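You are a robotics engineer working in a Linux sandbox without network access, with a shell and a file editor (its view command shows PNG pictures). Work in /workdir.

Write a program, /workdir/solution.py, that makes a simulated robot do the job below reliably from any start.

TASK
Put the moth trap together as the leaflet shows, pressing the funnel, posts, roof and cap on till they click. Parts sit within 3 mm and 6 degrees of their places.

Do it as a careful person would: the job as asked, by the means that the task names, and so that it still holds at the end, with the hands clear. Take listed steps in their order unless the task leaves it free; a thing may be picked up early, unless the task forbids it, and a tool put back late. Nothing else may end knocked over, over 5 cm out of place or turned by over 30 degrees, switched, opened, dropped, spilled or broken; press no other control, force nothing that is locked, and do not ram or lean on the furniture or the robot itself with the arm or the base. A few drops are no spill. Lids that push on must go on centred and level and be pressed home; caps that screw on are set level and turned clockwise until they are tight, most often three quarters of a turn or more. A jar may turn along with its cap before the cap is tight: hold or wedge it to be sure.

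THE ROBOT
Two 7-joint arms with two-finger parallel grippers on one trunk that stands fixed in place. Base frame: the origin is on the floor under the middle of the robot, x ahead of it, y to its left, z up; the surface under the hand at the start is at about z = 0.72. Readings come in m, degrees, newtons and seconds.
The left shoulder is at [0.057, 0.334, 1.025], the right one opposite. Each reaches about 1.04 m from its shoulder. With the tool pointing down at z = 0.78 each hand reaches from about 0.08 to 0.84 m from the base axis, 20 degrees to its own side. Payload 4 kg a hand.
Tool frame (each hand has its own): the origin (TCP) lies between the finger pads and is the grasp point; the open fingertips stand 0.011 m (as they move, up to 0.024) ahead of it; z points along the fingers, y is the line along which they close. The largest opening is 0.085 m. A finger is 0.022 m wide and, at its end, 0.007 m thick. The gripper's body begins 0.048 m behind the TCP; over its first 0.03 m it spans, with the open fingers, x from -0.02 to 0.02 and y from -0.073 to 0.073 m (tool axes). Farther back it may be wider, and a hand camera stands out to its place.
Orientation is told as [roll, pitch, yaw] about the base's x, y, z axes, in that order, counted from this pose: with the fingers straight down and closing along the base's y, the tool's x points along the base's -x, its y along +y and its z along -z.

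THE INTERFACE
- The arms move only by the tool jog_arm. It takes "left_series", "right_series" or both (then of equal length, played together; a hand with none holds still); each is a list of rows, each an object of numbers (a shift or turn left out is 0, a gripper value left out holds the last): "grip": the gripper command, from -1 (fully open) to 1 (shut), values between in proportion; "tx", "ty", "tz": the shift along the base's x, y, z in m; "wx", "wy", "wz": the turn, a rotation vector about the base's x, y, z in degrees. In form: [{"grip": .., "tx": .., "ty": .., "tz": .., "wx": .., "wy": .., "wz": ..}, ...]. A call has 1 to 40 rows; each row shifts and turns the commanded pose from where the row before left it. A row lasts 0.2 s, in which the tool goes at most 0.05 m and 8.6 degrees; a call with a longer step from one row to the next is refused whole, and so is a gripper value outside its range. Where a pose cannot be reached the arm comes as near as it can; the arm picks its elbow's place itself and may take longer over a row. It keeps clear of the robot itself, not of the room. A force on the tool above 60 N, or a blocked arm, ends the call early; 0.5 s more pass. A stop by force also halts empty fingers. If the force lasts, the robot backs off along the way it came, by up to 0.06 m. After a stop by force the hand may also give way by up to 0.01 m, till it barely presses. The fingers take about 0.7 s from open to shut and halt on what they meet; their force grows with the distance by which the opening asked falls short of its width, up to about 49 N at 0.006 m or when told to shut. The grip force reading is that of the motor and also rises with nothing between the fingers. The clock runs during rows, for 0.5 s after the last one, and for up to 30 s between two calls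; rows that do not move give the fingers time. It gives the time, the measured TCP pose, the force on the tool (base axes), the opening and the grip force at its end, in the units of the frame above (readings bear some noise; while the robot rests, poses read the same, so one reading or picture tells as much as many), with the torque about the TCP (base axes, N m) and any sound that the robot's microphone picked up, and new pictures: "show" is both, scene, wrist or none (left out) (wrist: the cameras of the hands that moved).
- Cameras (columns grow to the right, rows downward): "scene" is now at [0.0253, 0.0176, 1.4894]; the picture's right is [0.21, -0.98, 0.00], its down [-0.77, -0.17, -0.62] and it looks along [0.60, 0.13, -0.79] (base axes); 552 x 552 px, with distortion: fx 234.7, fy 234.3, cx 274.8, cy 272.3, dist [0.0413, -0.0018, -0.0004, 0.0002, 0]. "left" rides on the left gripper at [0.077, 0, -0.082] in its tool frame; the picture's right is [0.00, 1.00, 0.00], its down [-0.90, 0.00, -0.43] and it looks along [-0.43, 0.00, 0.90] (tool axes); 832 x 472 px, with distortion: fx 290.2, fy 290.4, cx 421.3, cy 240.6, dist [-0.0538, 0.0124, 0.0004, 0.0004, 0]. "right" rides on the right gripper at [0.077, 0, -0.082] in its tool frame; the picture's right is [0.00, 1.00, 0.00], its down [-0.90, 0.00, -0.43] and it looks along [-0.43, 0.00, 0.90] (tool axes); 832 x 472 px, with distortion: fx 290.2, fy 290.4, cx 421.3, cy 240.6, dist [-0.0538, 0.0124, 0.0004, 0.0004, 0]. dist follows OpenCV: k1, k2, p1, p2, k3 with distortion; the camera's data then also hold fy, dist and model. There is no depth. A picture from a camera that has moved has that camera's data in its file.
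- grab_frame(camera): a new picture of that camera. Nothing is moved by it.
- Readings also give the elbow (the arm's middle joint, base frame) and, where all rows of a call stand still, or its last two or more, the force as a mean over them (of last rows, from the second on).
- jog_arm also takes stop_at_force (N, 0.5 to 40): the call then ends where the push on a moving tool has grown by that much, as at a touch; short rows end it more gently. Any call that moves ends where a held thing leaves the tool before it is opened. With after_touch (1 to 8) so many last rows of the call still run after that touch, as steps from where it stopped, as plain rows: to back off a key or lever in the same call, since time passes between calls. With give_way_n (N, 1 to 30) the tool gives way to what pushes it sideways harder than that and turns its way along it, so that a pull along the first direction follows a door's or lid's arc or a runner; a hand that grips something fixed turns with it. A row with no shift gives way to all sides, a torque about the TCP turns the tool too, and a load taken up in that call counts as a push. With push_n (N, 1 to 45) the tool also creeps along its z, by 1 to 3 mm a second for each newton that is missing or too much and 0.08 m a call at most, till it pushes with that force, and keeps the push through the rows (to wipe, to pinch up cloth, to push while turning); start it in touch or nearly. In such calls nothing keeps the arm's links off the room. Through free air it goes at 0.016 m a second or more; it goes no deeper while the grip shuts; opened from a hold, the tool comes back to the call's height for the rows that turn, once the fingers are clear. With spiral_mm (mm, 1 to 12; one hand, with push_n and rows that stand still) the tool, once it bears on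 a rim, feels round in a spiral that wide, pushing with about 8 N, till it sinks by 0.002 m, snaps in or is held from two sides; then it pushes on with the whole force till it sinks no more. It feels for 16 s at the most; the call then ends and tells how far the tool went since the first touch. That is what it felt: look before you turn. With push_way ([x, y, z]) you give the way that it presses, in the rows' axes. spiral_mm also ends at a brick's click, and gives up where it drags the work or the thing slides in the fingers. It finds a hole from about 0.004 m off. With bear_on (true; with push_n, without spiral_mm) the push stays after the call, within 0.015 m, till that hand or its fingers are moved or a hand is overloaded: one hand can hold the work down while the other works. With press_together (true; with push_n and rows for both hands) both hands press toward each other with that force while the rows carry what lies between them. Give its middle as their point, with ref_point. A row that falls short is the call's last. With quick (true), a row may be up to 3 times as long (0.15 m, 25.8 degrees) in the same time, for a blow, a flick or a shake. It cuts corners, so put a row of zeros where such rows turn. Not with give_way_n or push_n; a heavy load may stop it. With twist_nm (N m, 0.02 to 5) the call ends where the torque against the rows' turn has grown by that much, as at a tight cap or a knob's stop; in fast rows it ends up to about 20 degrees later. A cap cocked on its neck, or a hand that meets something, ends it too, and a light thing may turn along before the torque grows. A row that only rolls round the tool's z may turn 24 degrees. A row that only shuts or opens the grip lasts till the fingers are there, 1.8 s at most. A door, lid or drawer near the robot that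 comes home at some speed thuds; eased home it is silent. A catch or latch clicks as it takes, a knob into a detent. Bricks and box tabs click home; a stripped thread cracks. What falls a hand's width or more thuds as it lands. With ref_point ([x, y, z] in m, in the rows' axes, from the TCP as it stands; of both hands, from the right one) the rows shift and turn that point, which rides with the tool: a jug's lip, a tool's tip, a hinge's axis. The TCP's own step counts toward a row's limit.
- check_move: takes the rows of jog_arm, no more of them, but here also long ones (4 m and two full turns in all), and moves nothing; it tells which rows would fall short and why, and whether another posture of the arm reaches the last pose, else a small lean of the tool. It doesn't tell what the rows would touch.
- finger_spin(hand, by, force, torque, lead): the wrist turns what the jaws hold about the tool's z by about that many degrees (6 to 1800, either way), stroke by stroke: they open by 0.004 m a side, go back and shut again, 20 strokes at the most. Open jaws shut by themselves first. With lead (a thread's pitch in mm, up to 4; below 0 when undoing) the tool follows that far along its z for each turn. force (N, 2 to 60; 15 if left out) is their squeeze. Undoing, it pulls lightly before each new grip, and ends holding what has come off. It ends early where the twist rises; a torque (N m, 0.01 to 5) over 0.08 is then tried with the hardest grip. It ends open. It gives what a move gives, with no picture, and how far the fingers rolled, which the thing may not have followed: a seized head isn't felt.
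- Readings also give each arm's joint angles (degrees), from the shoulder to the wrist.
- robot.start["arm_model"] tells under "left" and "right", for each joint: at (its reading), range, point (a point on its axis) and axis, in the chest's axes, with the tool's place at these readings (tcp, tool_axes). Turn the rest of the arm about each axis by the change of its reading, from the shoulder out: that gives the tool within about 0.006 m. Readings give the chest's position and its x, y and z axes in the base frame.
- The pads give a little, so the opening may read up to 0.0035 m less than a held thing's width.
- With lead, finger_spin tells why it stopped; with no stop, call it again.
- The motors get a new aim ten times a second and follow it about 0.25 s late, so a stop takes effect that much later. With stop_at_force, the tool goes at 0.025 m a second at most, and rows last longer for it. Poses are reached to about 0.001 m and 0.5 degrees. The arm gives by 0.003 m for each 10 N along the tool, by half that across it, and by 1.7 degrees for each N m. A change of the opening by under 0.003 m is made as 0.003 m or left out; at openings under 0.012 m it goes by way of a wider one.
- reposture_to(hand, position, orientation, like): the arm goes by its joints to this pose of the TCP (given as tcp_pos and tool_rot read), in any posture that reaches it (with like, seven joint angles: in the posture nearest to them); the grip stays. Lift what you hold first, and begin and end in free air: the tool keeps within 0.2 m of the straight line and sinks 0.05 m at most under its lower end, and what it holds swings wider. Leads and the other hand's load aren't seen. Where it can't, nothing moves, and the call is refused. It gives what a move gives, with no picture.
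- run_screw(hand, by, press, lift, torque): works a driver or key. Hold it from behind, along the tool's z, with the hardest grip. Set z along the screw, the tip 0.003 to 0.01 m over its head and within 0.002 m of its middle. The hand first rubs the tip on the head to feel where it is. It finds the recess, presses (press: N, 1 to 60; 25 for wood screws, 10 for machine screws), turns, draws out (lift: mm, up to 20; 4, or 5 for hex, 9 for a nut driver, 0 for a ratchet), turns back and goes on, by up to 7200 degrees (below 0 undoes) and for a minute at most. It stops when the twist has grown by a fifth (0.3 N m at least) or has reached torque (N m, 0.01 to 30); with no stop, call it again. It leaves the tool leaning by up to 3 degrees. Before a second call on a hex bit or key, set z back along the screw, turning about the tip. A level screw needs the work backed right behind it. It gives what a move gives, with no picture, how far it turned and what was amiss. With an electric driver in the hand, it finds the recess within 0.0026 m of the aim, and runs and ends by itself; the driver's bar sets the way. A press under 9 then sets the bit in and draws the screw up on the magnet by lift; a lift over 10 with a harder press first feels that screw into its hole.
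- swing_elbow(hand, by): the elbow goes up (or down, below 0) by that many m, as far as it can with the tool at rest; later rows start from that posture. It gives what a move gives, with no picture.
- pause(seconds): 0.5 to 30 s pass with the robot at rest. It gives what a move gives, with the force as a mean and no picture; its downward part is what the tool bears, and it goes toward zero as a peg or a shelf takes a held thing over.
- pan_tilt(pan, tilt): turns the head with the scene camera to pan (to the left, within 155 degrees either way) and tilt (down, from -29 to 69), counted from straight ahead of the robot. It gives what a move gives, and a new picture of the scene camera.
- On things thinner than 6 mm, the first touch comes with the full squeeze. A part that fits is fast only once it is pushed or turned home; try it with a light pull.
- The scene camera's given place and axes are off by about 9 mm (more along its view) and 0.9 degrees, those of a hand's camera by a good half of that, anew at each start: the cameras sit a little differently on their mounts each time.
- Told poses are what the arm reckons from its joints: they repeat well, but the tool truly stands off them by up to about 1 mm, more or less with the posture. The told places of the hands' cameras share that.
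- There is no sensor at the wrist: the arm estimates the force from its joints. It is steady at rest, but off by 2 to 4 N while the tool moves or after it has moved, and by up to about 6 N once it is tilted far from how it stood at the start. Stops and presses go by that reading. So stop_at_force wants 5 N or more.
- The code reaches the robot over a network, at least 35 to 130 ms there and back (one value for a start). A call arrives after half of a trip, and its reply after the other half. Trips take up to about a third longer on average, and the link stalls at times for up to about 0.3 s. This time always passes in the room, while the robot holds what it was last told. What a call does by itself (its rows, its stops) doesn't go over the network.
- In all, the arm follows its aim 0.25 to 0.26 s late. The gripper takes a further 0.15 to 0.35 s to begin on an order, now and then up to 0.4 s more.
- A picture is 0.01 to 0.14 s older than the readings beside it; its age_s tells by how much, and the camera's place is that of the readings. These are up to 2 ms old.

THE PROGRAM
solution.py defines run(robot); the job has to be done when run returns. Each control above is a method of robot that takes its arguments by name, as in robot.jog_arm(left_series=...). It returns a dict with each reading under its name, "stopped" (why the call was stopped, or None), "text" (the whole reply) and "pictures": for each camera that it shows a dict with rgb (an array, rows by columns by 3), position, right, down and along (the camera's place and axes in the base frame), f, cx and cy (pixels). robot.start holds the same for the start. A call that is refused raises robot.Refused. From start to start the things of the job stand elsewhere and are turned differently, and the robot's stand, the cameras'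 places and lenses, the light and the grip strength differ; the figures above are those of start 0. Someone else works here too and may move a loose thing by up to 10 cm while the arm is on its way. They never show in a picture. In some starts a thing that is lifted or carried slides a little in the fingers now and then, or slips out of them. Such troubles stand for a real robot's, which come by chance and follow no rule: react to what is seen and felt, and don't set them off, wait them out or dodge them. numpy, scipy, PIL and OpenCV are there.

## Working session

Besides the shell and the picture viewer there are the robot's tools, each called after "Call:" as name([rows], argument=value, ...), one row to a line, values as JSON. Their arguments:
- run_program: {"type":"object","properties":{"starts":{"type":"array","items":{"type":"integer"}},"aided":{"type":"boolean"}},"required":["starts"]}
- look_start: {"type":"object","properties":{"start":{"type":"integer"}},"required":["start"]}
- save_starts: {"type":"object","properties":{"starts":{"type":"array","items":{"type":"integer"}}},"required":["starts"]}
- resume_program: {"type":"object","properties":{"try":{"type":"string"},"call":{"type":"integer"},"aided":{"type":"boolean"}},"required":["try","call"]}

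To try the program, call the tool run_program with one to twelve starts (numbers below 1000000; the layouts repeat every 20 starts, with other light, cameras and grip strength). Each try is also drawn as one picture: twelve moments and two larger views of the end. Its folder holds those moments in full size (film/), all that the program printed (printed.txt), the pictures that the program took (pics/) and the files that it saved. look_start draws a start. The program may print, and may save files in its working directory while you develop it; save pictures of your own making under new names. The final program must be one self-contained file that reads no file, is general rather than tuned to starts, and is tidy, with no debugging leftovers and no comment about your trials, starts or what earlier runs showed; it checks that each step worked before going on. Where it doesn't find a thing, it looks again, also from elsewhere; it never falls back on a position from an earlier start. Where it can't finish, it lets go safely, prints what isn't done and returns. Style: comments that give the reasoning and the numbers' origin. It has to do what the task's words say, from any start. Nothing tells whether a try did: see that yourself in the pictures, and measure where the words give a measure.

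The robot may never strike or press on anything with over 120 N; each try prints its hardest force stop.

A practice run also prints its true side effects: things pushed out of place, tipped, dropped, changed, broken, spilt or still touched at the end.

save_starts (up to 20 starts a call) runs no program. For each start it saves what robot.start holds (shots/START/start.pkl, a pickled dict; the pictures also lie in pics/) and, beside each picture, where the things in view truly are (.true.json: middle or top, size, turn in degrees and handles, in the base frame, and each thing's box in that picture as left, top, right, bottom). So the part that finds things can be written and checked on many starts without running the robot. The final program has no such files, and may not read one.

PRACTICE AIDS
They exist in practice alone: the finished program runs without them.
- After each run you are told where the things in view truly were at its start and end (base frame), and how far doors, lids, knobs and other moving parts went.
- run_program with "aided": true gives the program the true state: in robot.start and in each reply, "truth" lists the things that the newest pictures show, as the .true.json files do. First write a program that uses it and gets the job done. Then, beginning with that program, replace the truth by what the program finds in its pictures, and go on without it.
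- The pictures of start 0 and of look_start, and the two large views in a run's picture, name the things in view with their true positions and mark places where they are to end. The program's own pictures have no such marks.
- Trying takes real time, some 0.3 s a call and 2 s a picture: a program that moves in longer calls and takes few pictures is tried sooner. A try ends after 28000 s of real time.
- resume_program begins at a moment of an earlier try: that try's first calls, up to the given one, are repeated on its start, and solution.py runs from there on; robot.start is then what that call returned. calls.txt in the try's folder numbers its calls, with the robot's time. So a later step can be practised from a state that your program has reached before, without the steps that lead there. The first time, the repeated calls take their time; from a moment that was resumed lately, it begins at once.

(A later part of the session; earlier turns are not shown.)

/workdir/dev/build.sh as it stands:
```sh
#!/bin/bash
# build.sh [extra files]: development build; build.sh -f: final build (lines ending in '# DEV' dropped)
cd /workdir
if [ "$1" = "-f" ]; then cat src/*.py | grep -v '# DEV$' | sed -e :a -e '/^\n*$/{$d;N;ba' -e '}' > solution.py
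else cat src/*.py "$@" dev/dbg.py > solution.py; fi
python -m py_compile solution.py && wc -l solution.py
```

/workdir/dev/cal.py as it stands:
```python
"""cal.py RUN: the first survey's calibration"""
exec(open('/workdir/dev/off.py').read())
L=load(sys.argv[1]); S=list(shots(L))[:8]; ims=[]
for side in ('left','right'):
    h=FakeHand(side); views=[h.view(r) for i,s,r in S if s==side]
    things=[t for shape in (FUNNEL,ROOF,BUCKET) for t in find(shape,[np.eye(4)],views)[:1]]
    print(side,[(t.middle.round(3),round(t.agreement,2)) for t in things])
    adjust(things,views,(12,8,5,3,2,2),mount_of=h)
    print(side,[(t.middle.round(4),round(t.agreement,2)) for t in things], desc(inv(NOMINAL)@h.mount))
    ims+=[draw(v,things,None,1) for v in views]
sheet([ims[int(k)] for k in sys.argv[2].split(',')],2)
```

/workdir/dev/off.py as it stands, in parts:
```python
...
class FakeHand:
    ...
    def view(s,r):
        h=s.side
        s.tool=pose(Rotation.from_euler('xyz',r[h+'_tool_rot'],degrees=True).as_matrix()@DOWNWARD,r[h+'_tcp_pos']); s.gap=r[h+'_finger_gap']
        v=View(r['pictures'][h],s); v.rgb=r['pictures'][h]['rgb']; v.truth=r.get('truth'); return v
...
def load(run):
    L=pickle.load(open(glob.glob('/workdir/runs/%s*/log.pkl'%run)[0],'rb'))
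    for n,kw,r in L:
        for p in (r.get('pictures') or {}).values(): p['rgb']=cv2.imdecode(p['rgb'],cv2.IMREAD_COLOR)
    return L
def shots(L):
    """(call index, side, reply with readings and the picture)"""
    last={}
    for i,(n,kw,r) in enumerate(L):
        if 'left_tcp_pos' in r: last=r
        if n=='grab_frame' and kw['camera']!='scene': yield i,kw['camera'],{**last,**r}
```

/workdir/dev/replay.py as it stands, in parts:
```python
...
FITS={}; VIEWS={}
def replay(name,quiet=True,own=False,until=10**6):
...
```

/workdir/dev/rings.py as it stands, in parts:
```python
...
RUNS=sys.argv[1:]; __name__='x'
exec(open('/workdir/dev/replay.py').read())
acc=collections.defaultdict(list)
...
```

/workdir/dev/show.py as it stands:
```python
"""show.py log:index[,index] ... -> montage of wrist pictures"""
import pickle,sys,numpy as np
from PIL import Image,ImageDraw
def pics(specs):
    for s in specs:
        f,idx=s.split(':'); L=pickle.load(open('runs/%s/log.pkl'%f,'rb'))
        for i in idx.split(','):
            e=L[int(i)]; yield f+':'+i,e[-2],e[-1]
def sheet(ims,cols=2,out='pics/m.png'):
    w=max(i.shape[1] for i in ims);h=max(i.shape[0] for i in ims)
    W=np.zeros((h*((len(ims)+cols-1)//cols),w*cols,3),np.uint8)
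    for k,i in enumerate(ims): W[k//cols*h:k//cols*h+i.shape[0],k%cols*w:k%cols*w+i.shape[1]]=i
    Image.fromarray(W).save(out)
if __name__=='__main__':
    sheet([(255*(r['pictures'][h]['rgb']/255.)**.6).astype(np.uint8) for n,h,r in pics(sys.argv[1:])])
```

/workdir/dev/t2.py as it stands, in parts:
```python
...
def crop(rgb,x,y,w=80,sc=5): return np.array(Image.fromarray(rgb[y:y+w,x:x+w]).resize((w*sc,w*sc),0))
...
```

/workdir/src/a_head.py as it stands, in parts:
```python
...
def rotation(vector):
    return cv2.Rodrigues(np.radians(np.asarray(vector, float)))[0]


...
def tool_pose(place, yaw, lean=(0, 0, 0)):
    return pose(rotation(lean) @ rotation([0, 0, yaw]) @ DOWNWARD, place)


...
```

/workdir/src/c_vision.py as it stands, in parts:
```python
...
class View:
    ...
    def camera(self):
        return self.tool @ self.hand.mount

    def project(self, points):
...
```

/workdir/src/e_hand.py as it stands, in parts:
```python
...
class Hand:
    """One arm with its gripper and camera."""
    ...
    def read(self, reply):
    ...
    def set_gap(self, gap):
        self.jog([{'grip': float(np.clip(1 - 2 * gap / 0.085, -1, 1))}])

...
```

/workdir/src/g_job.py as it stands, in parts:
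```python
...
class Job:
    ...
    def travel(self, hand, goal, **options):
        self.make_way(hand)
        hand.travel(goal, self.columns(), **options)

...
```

View /workdir/pics/m.png

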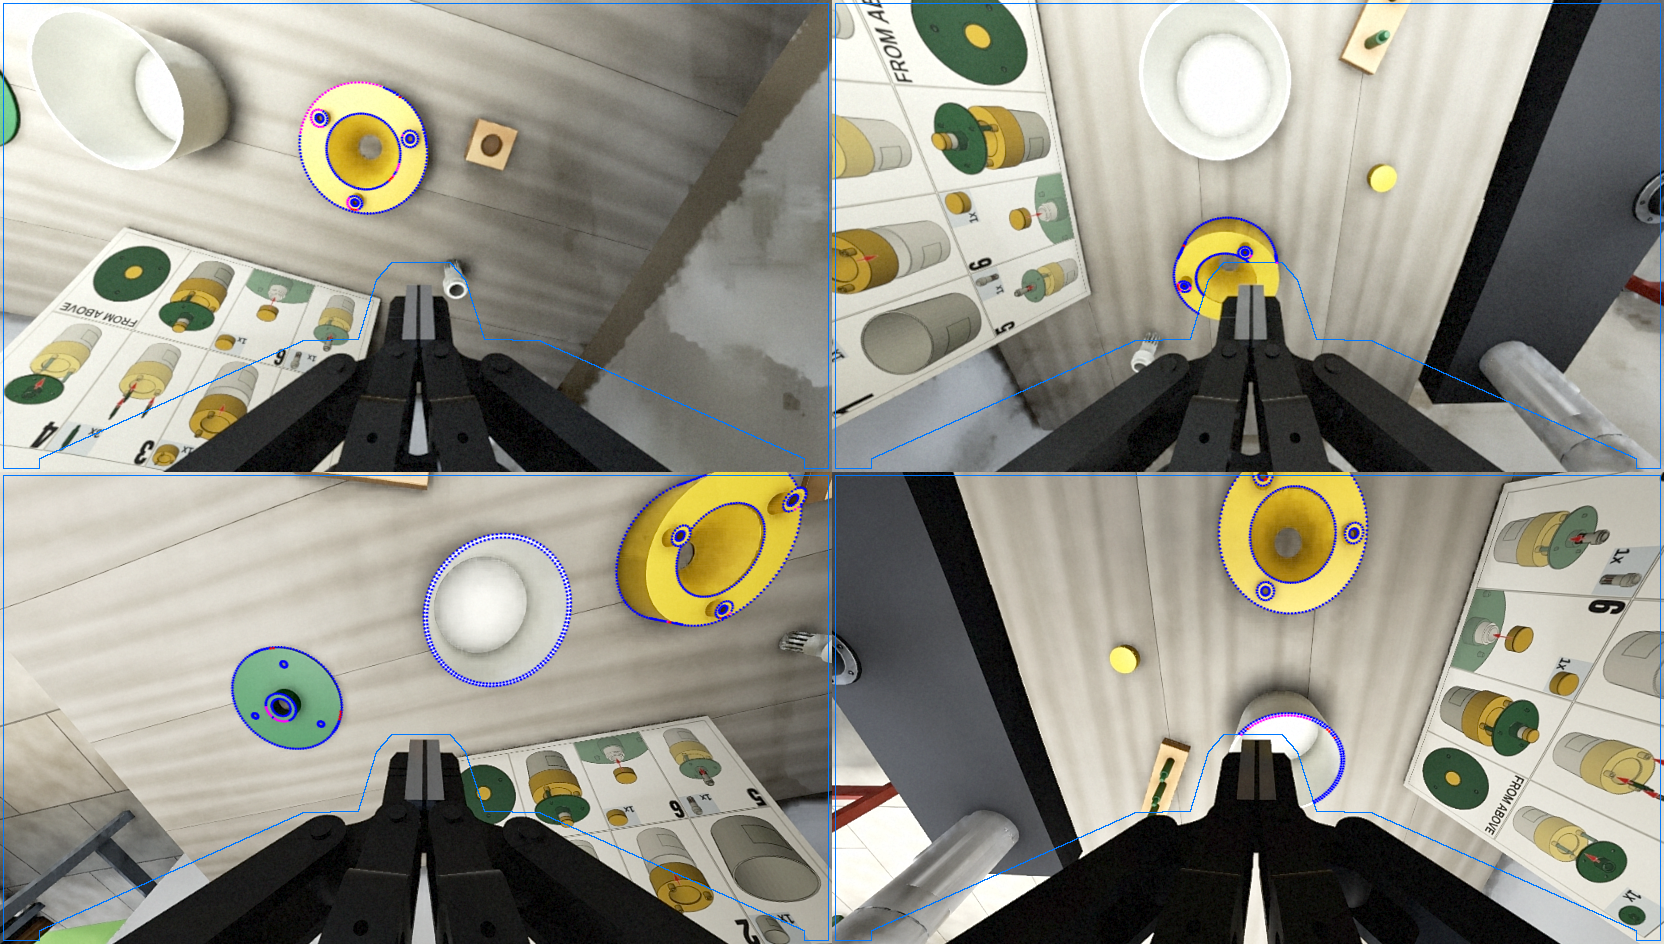

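```bash
cd /workdir && cat > dev/tr.py <<'EOF'
"""tr.py RUN NAME [from to]: the truth of a thing whenever it changes, with sounds and stops"""
import pickle,glob,sys
L=pickle.load(open(glob.glob('/workdir/runs/%s*/log.pkl'%sys.argv[1])[0],'rb'))
a,b=(int(sys.argv[3]),int(sys.argv[4])) if len(sys.argv)>3 else (0,10**6)
seen=set()
for i,(n,kw,r) in enumerate(L):
    out=[]
    if n=='grab_frame':
        for t in r.get('truth') or []:
            key=(t['name'],tuple(t['centre']),t.get('tilt'))
            if sys.argv[2] in t['name'] and key not in seen: seen.add(key); out.append('%s yaw %s tilt %s'%(t['centre'],t['yaw'],t.get('tilt')))
    out+=[l for l in r.get('text','').splitlines() if 'heard' in l]
    if r.get('stopped') and 'as was asked' not in r['stopped']: out.append(r['stopped'][:120])
    if out and a<=i<=b: print(i,'; '.join(out))
EOF
python dev/tr.py 016_start44 post 70 330; awk '$1>=250 && $1<=286' runs/016_start44/notes.txt | cut -c1-100;  awk '$1>=104 && $1<=122' runs/016_start44/notes.txt | cut -c1-100
```

```text
86 [0.531, 0.007, 0.931] yaw -84.0 tilt 0
88 [0.533, 0.008, 0.919] yaw -84.0 tilt 0
95 [0.532, 0.007, 0.931] yaw -84.0 tilt 1
97 [0.532, 0.004, 0.919] yaw -87.0 tilt 0
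120 heard: thud
122 [0.648, -0.085, 0.758] yaw -108.0 tilt 0; [0.711, -0.107, 0.727] yaw 46.0 tilt 90
159 [0.531, 0.016, 0.93] yaw -90.0 tilt 0; [0.633, -0.134, 0.73] yaw -106.0 tilt 0
161 [0.531, 0.016, 0.919] yaw -90.0 tilt 1
173 heard: snap
177 [0.531, 0.016, 0.897] yaw -90.0 tilt 0
192 [0.433, 0.042, 0.929] yaw -90.0 tilt 0
194 [0.432, 0.042, 0.919] yaw -90.0 tilt 1
200 heard: snap
204 [0.433, 0.043, 0.897] yaw -90.0 tilt 0; [0.532, 0.016, 0.897] yaw -90.0 tilt 0
241 [0.461, -0.058, 0.929] yaw -28.0 tilt 179
243 [0.46, -0.056, 0.919] yaw -29.0 tilt 179
264 [0.433, 0.042, 0.897] yaw -90.0 tilt 0; [0.46, -0.057, 0.897] yaw -30.0 tilt 180
285 [0.532, 0.017, 0.897] yaw -90.0 tilt 0; [0.461, -0.056, 0.897] yaw -30.0 tilt 180
250 down -2.05 [-0.13  0.14 -1.94] [0.2 2.4 1.2]
251 press 3.0 0.1 [-0.28  1.52  6.41] 0
252 press 6.0 0.1 [-0.72  0.63 12.01] 0
253 press 9.0 0.2 [-1.18 -0.28 17.78] 0
254 press 12.0 0.4 [-1.84 -1.07 23.34] 0
255 press 15.0 0.6 [-2.18 -1.85 28.69] 0
256 press 18.0 0.8 [-2.22 -2.74 32.54] 0
257 press 21.0 1.4 [-2.45 -3.98 37.47] 0
258 press 24.0 4.5 [-4.13 -5.12 37.11] 0
259 press 27.0 7.1 [-4.67 -3.57 37.04] 0
260 press 30.0 10.0 [-4.63 -2.76 36.51] 0
261 press 33.0 12.3 [-5.62 -3.41 39.96] 0
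265 follow [472.92   1.37 823.42] [ 0.25 -0.74 -0.58] 0.86 358
265 inspect 1.27 0.97 0.9 38 clicked False
268 follow [473.49   0.91 821.95] [ 0.56 -0.45 -1.47] 0.87 385
271 press 3.0 0.1 [ 1.22 -0.15  4.95] 0
272 press 6.0 0.1 [ 0.59 -0.35 10.44] 0
273 press 9.0 0.2 [-0.14 -0.54 15.03] 0
274 press 12.0 0.2 [-1.19 -1.51 20.26] 0
275 press 15.0 0.3 [-0.67 -2.25 25.11] 0
276 press 18.0 0.5 [-1.48 -3.23 30.53] 0
277 press 21.0 0.5 [-2.7  -3.06 35.65] 0
278 press 24.0 0.4 [-2.4  -3.9  40.61] 0
279 press 25.5 0.4 [-2.34 -4.07 42.23] 0
280 press 27.0 0.3 [-3.22 -3.68 45.71] 0
281 press 28.5 0.3 [-2.25 -3.74 48.52] 0
282 press 30.0 0.1 [-2.54 -4.07 50.32] 0
283 press 31.5 0.2 [-3.28 -4.83 53.88] 0
286 follow [473.64   1.4  821.32] [ 0.16  0.49 -0.63] 0.9 399
286 inspect 0.97 0.61 0.94 49 clicked False
286 SETBACK post 3 it did not click
104 down -1.79 [ 0.39  0.23 -1.8 ] [-0.7  0.8  5.4]
105 press 3.0 0.0 [-0.71  0.09  9.59] 0
106 press 6.0 -0.1 [-0.53 -0.29 13.83] 0
107 press 9.0 -0.3 [-0.23 -0.37 18.05] 0
108 press 12.0 -0.3 [-0.15 -0.73 22.13] 0
109 press 15.0 -0.3 [ 0.12 -1.47 26.23] 0
110 press 18.0 0.0 [ 0.36 -2.07 30.03] 0
111 press 21.0 0.0 [ 0.72 -3.56 34.27] 0
112 press 24.0 1.1 [ 0.93 -3.36 37.31] 0
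113 press 27.0 3.6 [ 1.27 -3.31 38.25] 0
114 press 30.0 6.3 [ 1.56 -3.24 39.72] 0
115 press 33.0 7.9 [ 1.84 -2.67 40.61] 0
116 press 34.5 10.9 [ 1.91 -2.14 40.01] 0
117 press 36.0 11.0 [ 1.31 -2.49 41.4 ] 0
118 press 37.5 11.7 [ 1.6  -2.8  43.23] 0
119 press 39.0 12.4 [ 1.64 -2.8  43.59] 0
```

```bash
cd /workdir && grep -v ' press ' runs/016_start48/notes.txt | cut -c1-170 | sed -n '19,60p'; python dev/tr.py 016_start48 post 70 200; echo; grep -v ' press ' runs/016_start49/notes.txt | cut -c1-170 | sed -n '12,24p'; python dev/tr.py 016_start49 funnel 0 90; echo; python dev/tr.py 016_start46 post
```

```text
75 down 0.57 [ 0.17 -0.4   0.5 ] [2.8 1.2 2.1]
78 follow [458.21  -7.75 799.65] [ 0.54 -0.2   0.  ] 0.57 180
78 inspect 0.07 0.19 0.58 182 clicked False
81 follow [457.55  -8.41 800.1 ] [-0.67 -0.65  0.45] 0.64 188
90 follow [457.8   -7.97 798.99] [ 0.25  0.43 -1.11] 0.61 183
90 inspect 0.13 0.31 0.61 181 clicked True
92 plan post 1 right 1.65 [  0.6   -0.28   0.78 -90.    -0.01  -0.01   0.  ] [  0.52  -0.     0.92 -52.69  -0.21  -0.     0.  ]
95 follow [ 600.71 -280.62  757.96] [-0.13  0.37 -0.25] 0.55 35
97 follow [ 600.69 -280.73  758.01] [-0.02 -0.11  0.04] 0.6 80
104 gripped 12.8 [ 0.52  0.13 -0.07]
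106 measure trap [457.83  -8.4  719.39] [-0.   -0.46 -0.62] 6.69 0.62 201 held [-0.28 -0.43 -0.92] [ 0.15 -2.78  0.01] 0.68 25
108 measure trap [457.83  -9.05 719.31] [ 0.05 -0.49 -0.69] 6.52 0.67 210 held [-0.07 -0.37 -0.28] [ 0.   -0.14  0.  ] 0.56 22
111 down 12.59 [ 0.18  0.17 12.59] [-2.5  0.4  0.7]
114 measure trap [457.81  -8.69 719.66] [-0.02  0.26 -0.34] 6.89 0.63 206 held [-0.29 -0.17 -0.96] [-0.67 -2.91 -0.05] 0.61 23
116 measure trap [457.65  -8.66 719.45] [-0.37  0.12 -0.55] 6.44 0.65 202 held [-0.07 -0.35 -0.29] [-0.09 -0.08 -0.  ] 0.62 24
122 down 12.29 [ 0.38 -0.3  12.29] [-1.1 -1.4  2.8]
125 measure trap [457.7  -8.8 719.5] [ 0.24 -0.14 -0.5 ] 6.75 0.63 207 held [-0.11 -0.33 -0.32] [-0.13 -0.42 -0.  ] 0.59 22
127 measure trap [457.72  -8.77 719.58] [ 0.11 -0.01 -0.42] 6.68 0.65 205 held [-0.07 -0.34 -0.32] [-0.09 -0.08 -0.  ] 0.62 24
133 down 12.42 [-0.64  1.22 12.42] [-1.9 -0.3  2.3]
136 measure trap [457.54  -8.97 719.63] [-0.28 -0.23 -0.37] 6.77 0.65 212 held [-0.3  -0.07 -1.07] [-1.01 -3.25 -0.06] 0.66 25
138 measure trap [457.85  -8.76 719.64] [ 0.35  0.22 -0.36] 4.7 0.67 205 held [-0.09 -0.37 -0.31] [-0.04 -0.11 -0.  ] 0.67 26
144 down 12.21 [ 0.9  -0.96 12.22] [-1.   0.8  0.7]
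145 SETBACK post 1 it did not go into its place
156 found trap [458.41  -7.83 719.68] 14.67 0.67 next is on False
156 found roof
156 found cap [557.65 249.18 727.76   1.     0.65]
156 found lure cage [561.09 127.82 756.29   1.     0.88]
156 found post 2
159 measure trap [457.99  -8.46 720.07] [-0.48 -0.4   0.07] 14.78 0.91 300 held [-0.07 -0.39 -0.32] [ 0.09 -0.09 -0.  ] 0.64 25
161 measure trap [458.08  -8.81 719.73] [-0.02 -0.22 -0.27] 14.84 0.9 290 held [-0.1  -0.29 -0.42] [-0.28 -0.61 -0.  ] 0.61 23
167 down 1.13 [0.16 0.41 1.13] [-1.4  1.8  3.1]
175 follow [457.84  -8.35 824.03] [0.   0.44 0.03] 0.83 309
175 inspect 0.47 0.13 0.65 34 clicked True
175 SETBACK post 2 it is not to be seen
197 found trap [457.41  -8.74 719.89] 15.23 0.84 next is on False
197 found roof [ 796.71 -308.13  733.24    1.      0.93]
197 found cap [557.3  248.77 727.82   1.     0.97]
197 found lure cage [560.97 127.57 756.19   1.     0.89]
197 found post 2 [ 604.85 -231.2   758.01    1.      0.89] [ 597.35 -331.01  758.23    1.      0.79]
198 plan post 2 right 1.65 [  0.6   -0.33   0.78 -90.    -0.01  -0.01   0.  ] [  0.42   0.03   0.92 -44.77  -0.13   0.04   0.  ]
201 follow [ 596.9  -330.51  757.97] [-0.45  0.5  -0.26] 0.52 33
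203 follow [ 596.75 -330.54  757.96] [-0.16 -0.03 -0.01] 0.58 76
86 heard: snap
105 [0.516, 0.0, 0.93] yaw -57.0 tilt 0
107 [0.517, -0.001, 0.917] yaw -58.0 tilt 3
113 [0.517, -0.002, 0.929] yaw -58.0 tilt 0
115 [0.517, -0.002, 0.916] yaw -58.0 tilt 3
124 [0.516, -0.002, 0.929] yaw -59.0 tilt 0
126 [0.516, -0.001, 0.917] yaw -58.0 tilt 1
135 [0.516, -0.003, 0.929] yaw -58.0 tilt 0
137 [0.516, -0.001, 0.917] yaw -58.0 tilt 4
149 [0.33, -0.43, 1.027] yaw -60.0 tilt 0
158 [0.516, 0.007, 0.93] yaw -65.0 tilt 1
160 [0.515, 0.006, 0.917] yaw -66.0 tilt 0
170 heard: snap
174 [0.515, 0.007, 0.897] yaw -66.0 tilt 0

40 plan funnel left 0.35 [  0.68   0.32   0.8  110.82  -0.2    0.     0.  ] [ 0.38  0.07  0.89 54.99 -0.04 -0.11  0.  ]
43 follow [735.29 343.57 753.84] [-0.32 -0.61 -0.15] 0.7 268
45 follow [735.3  343.65 753.67] [ 0.02  0.08 -0.17] 0.71 508
52 gripped 0.0 [-0.28  0.09  0.59]
53 SETBACK funnel the fingers did not close on it properly
74 found trap [428.58  39.16 719.6 ] 0.04 0.86 next is on False
74 found roof [ 724.75 -197.31  733.35    1.      0.95]
74 found funnel [735.42 344.23 754.47   1.     0.97]
74 found cap [774.98 485.61 727.99   1.     0.93]
74 found lure cage [520.6  279.05 756.54   1.     0.92]
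74 found post 1 [556.06 -79.57 758.48   1.     0.9 ] [ 518.16 -171.75  758.27    1.      0.85] [ 537.19 -125.59  758.21    1.      0.84]
76 plan funnel left 0.9 [  0.69   0.31   0.8  129.88   0.01   0.01  -0.  ] [ 0.39  0.08  0.89 45.04  0.01 -0.07  0.  ]
79 follow [735.45 343.83 753.54] [ 0.03 -0.4  -0.94] 0.98 375
6 [0.736, 0.344, 0.754] yaw 10.0 tilt 0
88 [0.735, 0.344, 0.754] yaw 10.0 tilt 0
90 [0.542, -0.025, 0.874] yaw -75.0 tilt 0

6 [0.58, -0.086, 0.758] yaw -85.0 tilt 0; [0.584, -0.136, 0.758] yaw -85.0 tilt 0; [0.589, -0.186, 0.758] yaw -85.0 tilt 0
10 [0.584, -0.136, 0.73] yaw -85.0 tilt 0
78 heard: snap
97 [0.58, -0.087, 0.758] yaw -85.0 tilt 0; [0.55, 0.017, 0.93] yaw -72.0 tilt 1
99 [0.551, 0.016, 0.917] yaw -72.0 tilt 1
108 [0.551, 0.016, 0.929] yaw -72.0 tilt 2
110 [0.55, 0.015, 0.918] yaw -72.0 tilt 0
121 heard: snap
125 [0.551, 0.015, 0.897] yaw -73.0 tilt 0
139 stopped in row 10 (right hand): the held thing left the tool; the commanded pose is now the measured one
144 [0.579, -0.087, 0.758] yaw -85.0 tilt 0; [0.45, -0.137, 0.727] yaw -15.0 tilt 90
176 [0.498, 0.103, 0.93] yaw -25.0 tilt 0
178 [0.498, 0.102, 0.918] yaw -25.0 tilt 0
187 [0.498, 0.103, 0.929] yaw -25.0 tilt 3
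189 [0.499, 0.104, 0.918] yaw -25.0 tilt 0
198 heard: snap
202 [0.499, 0.104, 0.897] yaw -26.0 tilt 0; [0.55, 0.015, 0.897] yaw -73.0 tilt 0
```

```bash
cd /workdir && cat > dev/zoom.py <<'EOF'
"""zoom.py RUN:call:cx:cy:half ... -> enlarged crops"""
exec(open('/workdir/dev/off.py').read())
ims=[]; logs={}
for s in sys.argv[1:]:
    run_,c,x,y,h=s.split(':'); c,x,y,h=map(int,(c,x,y,h))
    L=logs.setdefault(run_,None) or load(run_); logs[run_]=L
    rgb=list(L[c][2]['pictures'].values())[0]['rgb']
    rgb=(255*(rgb/255.)**.6).astype(np.uint8)
    ims.append(np.array(Image.fromarray(rgb).crop((x-h,y-h,x+h,y+h)).resize((480,480),Image.LANCZOS)))
sheet(ims,min(3,len(ims)))
EOF
python dev/zoom.py 016_start44:232:420:260:70 016_start44:241:420:300:90 016_start44:264:420:260:70 016_start44:159:420:310:80 016_start44:150:420:260:70 016_start48:105:420:310:80
```

```text
(no output)
```

View /workdir/pics/m.png

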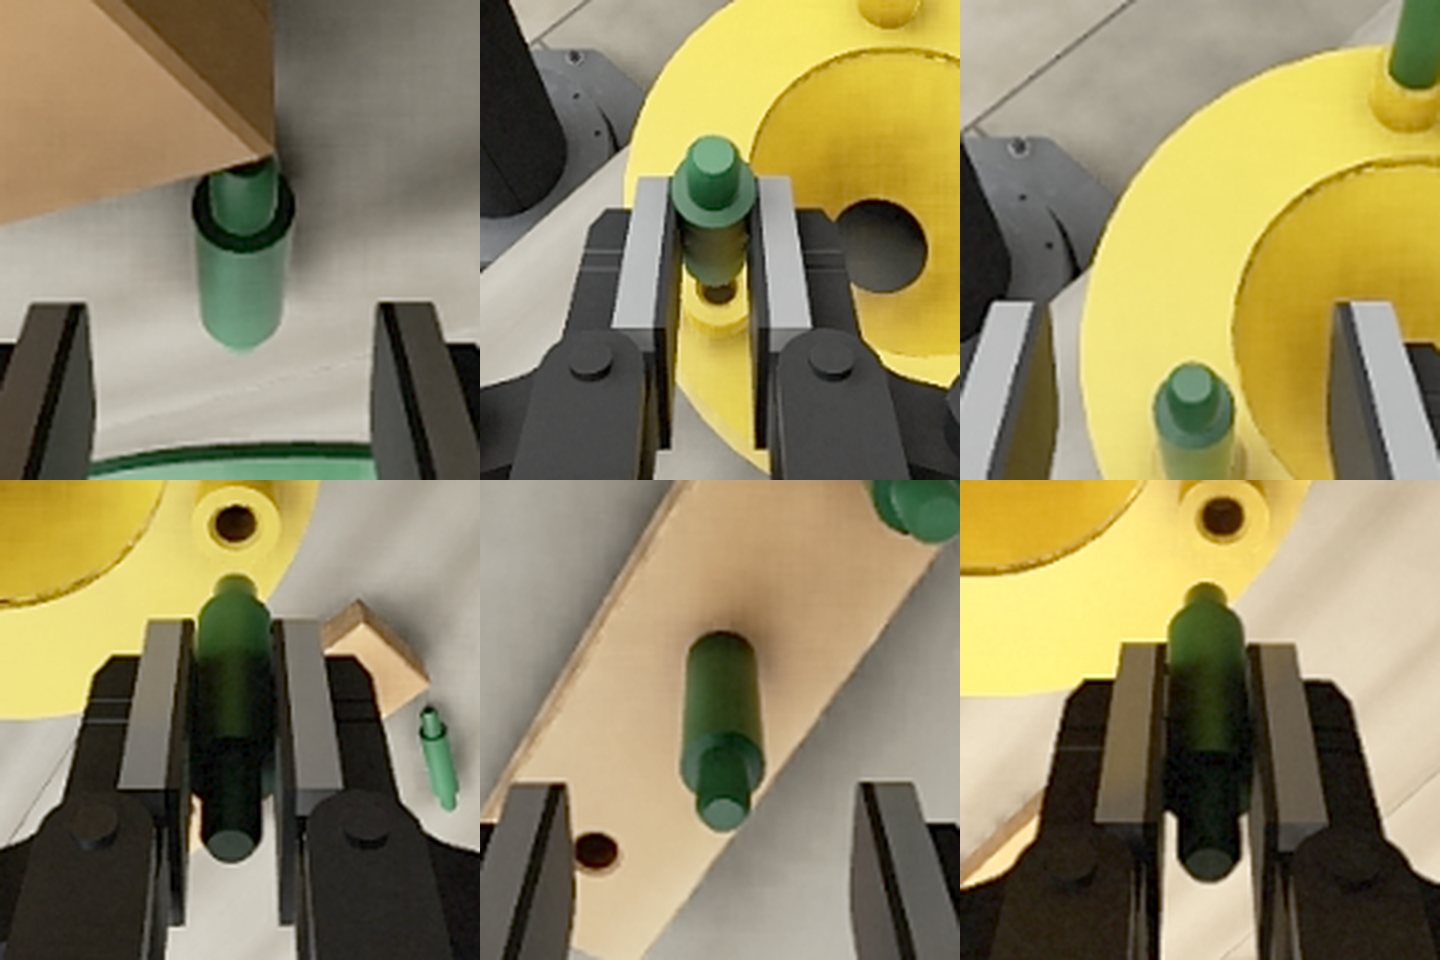

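```bash
cd /workdir && python - <<'EOF'
import pickle
L=pickle.load(open('runs/016_start44/log.pkl','rb'))
for i in (122,144,264,285):
    for t in L[i][2]['truth']:
        if 'post' in t['name'] and 'rack' not in t['name']: print(i,t)
EOF
ls start0 start0/pics; ls pics | head -30
```

```text
122 {'name': 'trap post', 'centre': [0.648, -0.085, 0.758], 'size': [0.013, 0.013, 0.061], 'yaw': -108.0, 'tilt': 0, 'foot_top_z': [0.727, 0.788]}
122 {'name': 'trap post', 'centre': [0.634, -0.133, 0.758], 'size': [0.013, 0.013, 0.061], 'yaw': -106.0, 'tilt': 0, 'foot_top_z': [0.727, 0.788]}
122 {'name': 'trap post', 'centre': [0.711, -0.107, 0.727], 'size': [0.013, 0.013, 0.061], 'yaw': 46.0, 'tilt': 90, 'foot_top_z': [0.718, 0.736]}
144 {'name': 'trap post', 'centre': [0.648, -0.085, 0.758], 'size': [0.013, 0.013, 0.061], 'yaw': -108.0, 'tilt': 0, 'foot_top_z': [0.727, 0.788]}
144 {'name': 'trap post', 'centre': [0.634, -0.133, 0.758], 'size': [0.013, 0.013, 0.061], 'yaw': -106.0, 'tilt': 0, 'foot_top_z': [0.727, 0.788]}
144 {'name': 'trap post', 'centre': [0.711, -0.107, 0.727], 'size': [0.013, 0.013, 0.061], 'yaw': 46.0, 'tilt': 90, 'foot_top_z': [0.718, 0.736]}
264 {'name': 'trap post', 'centre': [0.433, 0.042, 0.897], 'size': [0.013, 0.013, 0.061], 'yaw': -90.0, 'tilt': 0, 'foot_top_z': [0.867, 0.928]}
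264 {'name': 'trap post', 'centre': [0.532, 0.016, 0.897], 'size': [0.013, 0.013, 0.061], 'yaw': -90.0, 'tilt': 0, 'foot_top_z': [0.867, 0.928]}
264 {'name': 'trap post', 'centre': [0.46, -0.057, 0.897], 'size': [0.013, 0.013, 0.061], 'yaw': -30.0, 'tilt': 180, 'foot_top_z': [0.867, 0.928]}
285 {'name': 'trap post', 'centre': [0.433, 0.042, 0.897], 'size': [0.013, 0.013, 0.061], 'yaw': -90.0, 'tilt': 0, 'foot_top_z': [0.867, 0.928]}
285 {'name': 'trap post', 'centre': [0.532, 0.017, 0.897], 'size': [0.013, 0.013, 0.061], 'yaw': -90.0, 'tilt': 0, 'foot_top_z': [0.867, 0.928]}
285 {'name': 'trap post', 'centre': [0.461, -0.056, 0.897], 'size': [0.013, 0.013, 0.061], 'yaw': -30.0, 'tilt': 180, 'foot_top_z': [0.867, 0.928]}
start0:
pics

start0/pics:
000_left.json
000_left.png
000_right.json
000_right.png
000_scene.json
000_scene.png
all_scene.png
h.png
leaf003.png
leaf005.png
leaf006.png
leaf007.png
leaf009.png
m.png
m2.png
```

```bash
cd /workdir && cat > dev/t7.py <<'EOF'
__name__='x'
exec(open('/workdir/dev/replay.py').read())
# profile of lying posts: rectify each view along the true axis
out=[]
for name,calls in (('016_start44',(139,141,143,230,)),('016_start46',(153,155,157,159))):
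    VIEWS.clear(); FITS.clear(); replay(name,own=True,until=max(calls)+30)
    for c,v in VIEWS.items():
        for t in v.truth or []:
            if t['name']=='trap post' and t['tilt']==90:
                d=norm(np.array(t['centre'])-v.camera[:3,3]); p=v.project([t['centre']])[0]
                print(name,c,t['centre'],t['yaw'],round(d,3),p.round())
EOF
python dev/t7.py
```

```text
post 1: it does not sit in its place
post 3: no hand can get at it
end of log (260, 'jog_arm')
016_start44 122 [0.711, -0.107, 0.727] 46.0 0.418 [485. 324.]
016_start44 127 [0.711, -0.107, 0.727] 46.0 0.707 [ 99. 209.]
016_start44 129 [0.711, -0.107, 0.727] 46.0 0.58 [91. 80.]
016_start44 131 [0.711, -0.107, 0.727] 46.0 0.447 [306. -58.]
016_start44 133 [0.711, -0.107, 0.727] 46.0 0.545 [ 477. -553.]
016_start44 138 [0.711, -0.107, 0.727] 46.0 0.61 [613. 261.]
016_start44 140 [0.711, -0.107, 0.727] 46.0 0.47 [589. 172.]
016_start44 142 [0.711, -0.107, 0.727] 46.0 0.439 [562. 136.]
016_start44 144 [0.711, -0.107, 0.727] 46.0 0.442 [488. -94.]
016_start44 148 [0.711, -0.107, 0.727] 46.0 0.242 [521. 207.]
016_start44 150 [0.711, -0.107, 0.727] 46.0 0.207 [545. 229.]
016_start44 159 [0.711, -0.107, 0.727] 46.0 0.426 [486. 324.]
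016_start44 161 [0.711, -0.107, 0.727] 46.0 0.418 [489. 333.]
016_start44 177 [0.711, -0.107, 0.727] 46.0 0.437 [485. 321.]
016_start44 181 [0.711, -0.107, 0.727] 46.0 0.256 [469. 268.]
016_start44 183 [0.711, -0.107, 0.727] 46.0 0.224 [481. 300.]
016_start44 192 [0.711, -0.107, 0.727] 46.0 0.499 [477. 377.]
016_start44 194 [0.711, -0.107, 0.727] 46.0 0.494 [481. 384.]
016_start44 204 [0.711, -0.107, 0.727] 46.0 0.509 [476. 373.]
016_start44 209 [0.711, -0.107, 0.727] 46.0 0.678 [144. 206.]
016_start44 211 [0.711, -0.107, 0.727] 46.0 0.534 [183. 117.]
016_start44 213 [0.711, -0.107, 0.727] 46.0 0.469 [267.  14.]
016_start44 215 [0.711, -0.107, 0.727] 46.0 0.51 [ 426. -217.]
016_start44 220 [0.711, -0.107, 0.727] 46.0 0.631 [589. 277.]
016_start44 222 [0.711, -0.107, 0.727] 46.0 0.486 [539. 222.]
016_start44 224 [0.711, -0.107, 0.727] 46.0 0.518 [628. 159.]
016_start44 226 [0.711, -0.107, 0.727] 46.0 0.46 [541. -23.]
016_start44 230 [0.711, -0.107, 0.727] 46.0 0.178 [418. 168.]
016_start44 232 [0.711, -0.107, 0.727] 46.0 0.137 [421. 271.]
bucket: the large parts were not seen well enough
post 2: it slipped out of the fingers
end of log (189, 'grab_frame')
016_start46 144 [0.45, -0.137, 0.727] -15.0 0.551 [195.  53.]
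016_start46 146 [0.45, -0.137, 0.727] -15.0 0.476 [ 283. -101.]
016_start46 148 [0.45, -0.137, 0.727] -15.0 0.415 [460. 117.]
016_start46 150 [0.45, -0.137, 0.727] -15.0 0.483 [613. -19.]
016_start46 155 [0.45, -0.137, 0.727] -15.0 0.476 [488. 190.]
016_start46 157 [0.45, -0.137, 0.727] -15.0 0.41 [389. 119.]
016_start46 159 [0.45, -0.137, 0.727] -15.0 0.481 [481. 264.]
016_start46 161 [0.45, -0.137, 0.727] -15.0 0.413 [397. 155.]
016_start46 165 [0.45, -0.137, 0.727] -15.0 0.283 [287. 296.]
016_start46 167 [0.45, -0.137, 0.727] -15.0 0.254 [264. 332.]
016_start46 176 [0.45, -0.137, 0.727] -15.0 0.42 [254. 288.]
016_start46 178 [0.45, -0.137, 0.727] -15.0 0.411 [252. 291.]
016_start46 187 [0.45, -0.137, 0.727] -15.0 0.419 [252. 298.]
```

```bash
cd /workdir && sed -n '139,146p' runs/016_start46/calls.txt | cut -c1-150; grep -E 'found post|cannot' runs/016_start46/notes.txt | cut -c1-220 | head -5; cat > dev/x1.py <<'EOF'


def run(robot):
    h = Hand.__new__(Hand); h.robot = robot; h.side = 'right'; h.outward = -1; h.shoulder = np.array([0.057, -0.334, 1.025]); h.held = None; h.clicks = 0
    h.read(robot.start); h.set_gap(0.085)
    cols = np.array([(0.499, 0.045, 0.08, 0.93)])
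    for yaw in (-15, -105, -195):
        cam = np.array([0.45, -0.137, 0.745]) + rotation([0, 0, yaw])[:, 0] * 0.06
        h.travel(tool_pose(cam, yaw), cols)
        robot.grab_frame(camera='right')
EOF
dev/build.sh dev/x1.py
```

```text
139 225.1 s jog_arm
140 229.1 s jog_arm
141 230.3 s jog_arm
142 232.3 s jog_arm
143 235.2 s jog_arm
144 235.3 s grab_frame
145 237.8 s jog_arm
146 237.9 s grab_frame
46 found post 1 [578.89 -87.65 758.16   1.     0.91] [ 588.04 -187.11  758.55    1.      0.89] [ 583.57 -137.52  758.27    1.      0.86]
162 found post 2 [578.75 -87.46 758.05   1.     0.93] [ 448.94 -138.07  726.89    0.      0.87]
225 found post 3 [ 448.93 -138.09  726.73    0.      0.86]
247 found post 3 [ 448.67 -138.29  727.73   -0.01    0.88]
269 found post 3 [ 448.76 -138.16  726.97    0.01    0.87] [ 855.16 -118.15  727.58   -0.01    1.  ] [ 779.95 -233.31  724.18   -0.02    0.73]
1281 solution.py
```

Call:
resume_program(try="016_start46", call=161, aided=true)

```text
start 46: the program ran to its end; ended at 286 s after 7 calls; force stops 0; side effects: none; picture: runs/017_start46/film.png
truly, at the start (base frame, m): trap bucket middle [0.499, 0.044, 0.77], turned 96.0 degrees; lure cage middle [0.647, 0.3, 0.756], turned -156.0 degrees; trap funnel middle [0.424, 0.302, 0.754], turned 163.0 degrees; trap post middle [0.58, -0.086, 0.758], turned -85.0 degrees; trap post middle [0.584, -0.136, 0.758], turned -85.0 degrees; trap post middle [0.589, -0.186, 0.758], turned -85.0 degrees; trap roof middle [0.842, -0.191, 0.733], turned 177.0 degrees; cage cap middle [0.721, 0.388, 0.728], turned -26.0 degrees; post rack middle [0.584, -0.136, 0.73], turned -85.0 degrees; cage stand middle [0.54, 0.48, 0.733], turned -90.0 degrees
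truly, at the end (base frame, m): trap bucket middle [0.5, 0.044, 0.77], turned 96.0 degrees; lure cage middle [0.647, 0.3, 0.756], turned -156.0 degrees; trap funnel middle [0.5, 0.044, 0.845], turned 121.0 degrees; trap post middle [0.579, -0.087, 0.758], turned -85.0 degrees; trap post middle [0.45, -0.137, 0.727], turned -15.0 degrees; trap post middle [0.551, 0.015, 0.897], turned -73.0 degrees; trap roof middle [0.842, -0.191, 0.733], turned 177.0 degrees; cage cap middle [0.721, 0.388, 0.728], turned -26.0 degrees; post rack middle [0.584, -0.136, 0.73], turned -85.0 degrees; cage stand middle [0.54, 0.48, 0.733], turned -90.0 degrees
calls 8 cpu 0
```

```bash
cd /workdir && python - <<'EOF'
exec(open('/workdir/dev/off.py').read())
L=load('017'); ims=[]
for i,s,r in shots(L):
    h=FakeHand(s); v=h.view(r); p=v.project([(0.45,-0.137,0.7265)])[0].astype(int)
    ims.append(np.array(Image.fromarray((255*(v.rgb/255.)**.7).astype(np.uint8)).crop((p[0]-110,p[1]-110,p[0]+110,p[1]+110)).resize((600,600),Image.LANCZOS)))
sheet(ims,3)
EOF
```

```text
(no output)
```

View /workdir/pics/m.png

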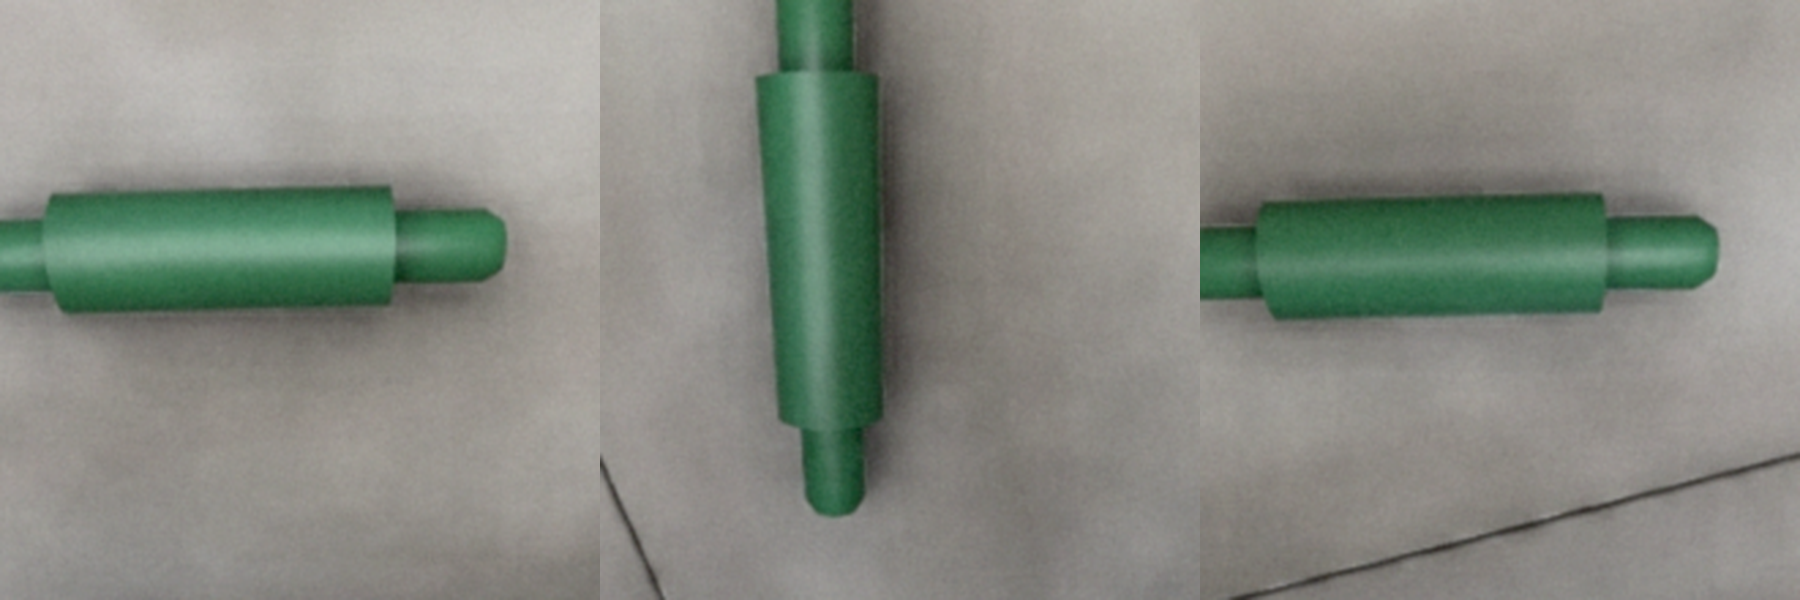

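```bash
cd /workdir
python - <<'EOF'
exec(open('/workdir/dev/off.py').read())
ims=[]
for name in ('016_start45','016_start46'):
  L=load(name)
  for side in ('left','right'):
    rgb=L[0][2]['pictures'][side]['rgb']
    ims.append(np.array(Image.fromarray((255*(rgb/255.)**.7).astype(np.uint8)).crop((230,250,610,420)).resize((874,391),Image.LANCZOS)))
sheet(ims,2)
EOF
```

```text
(no output)
```

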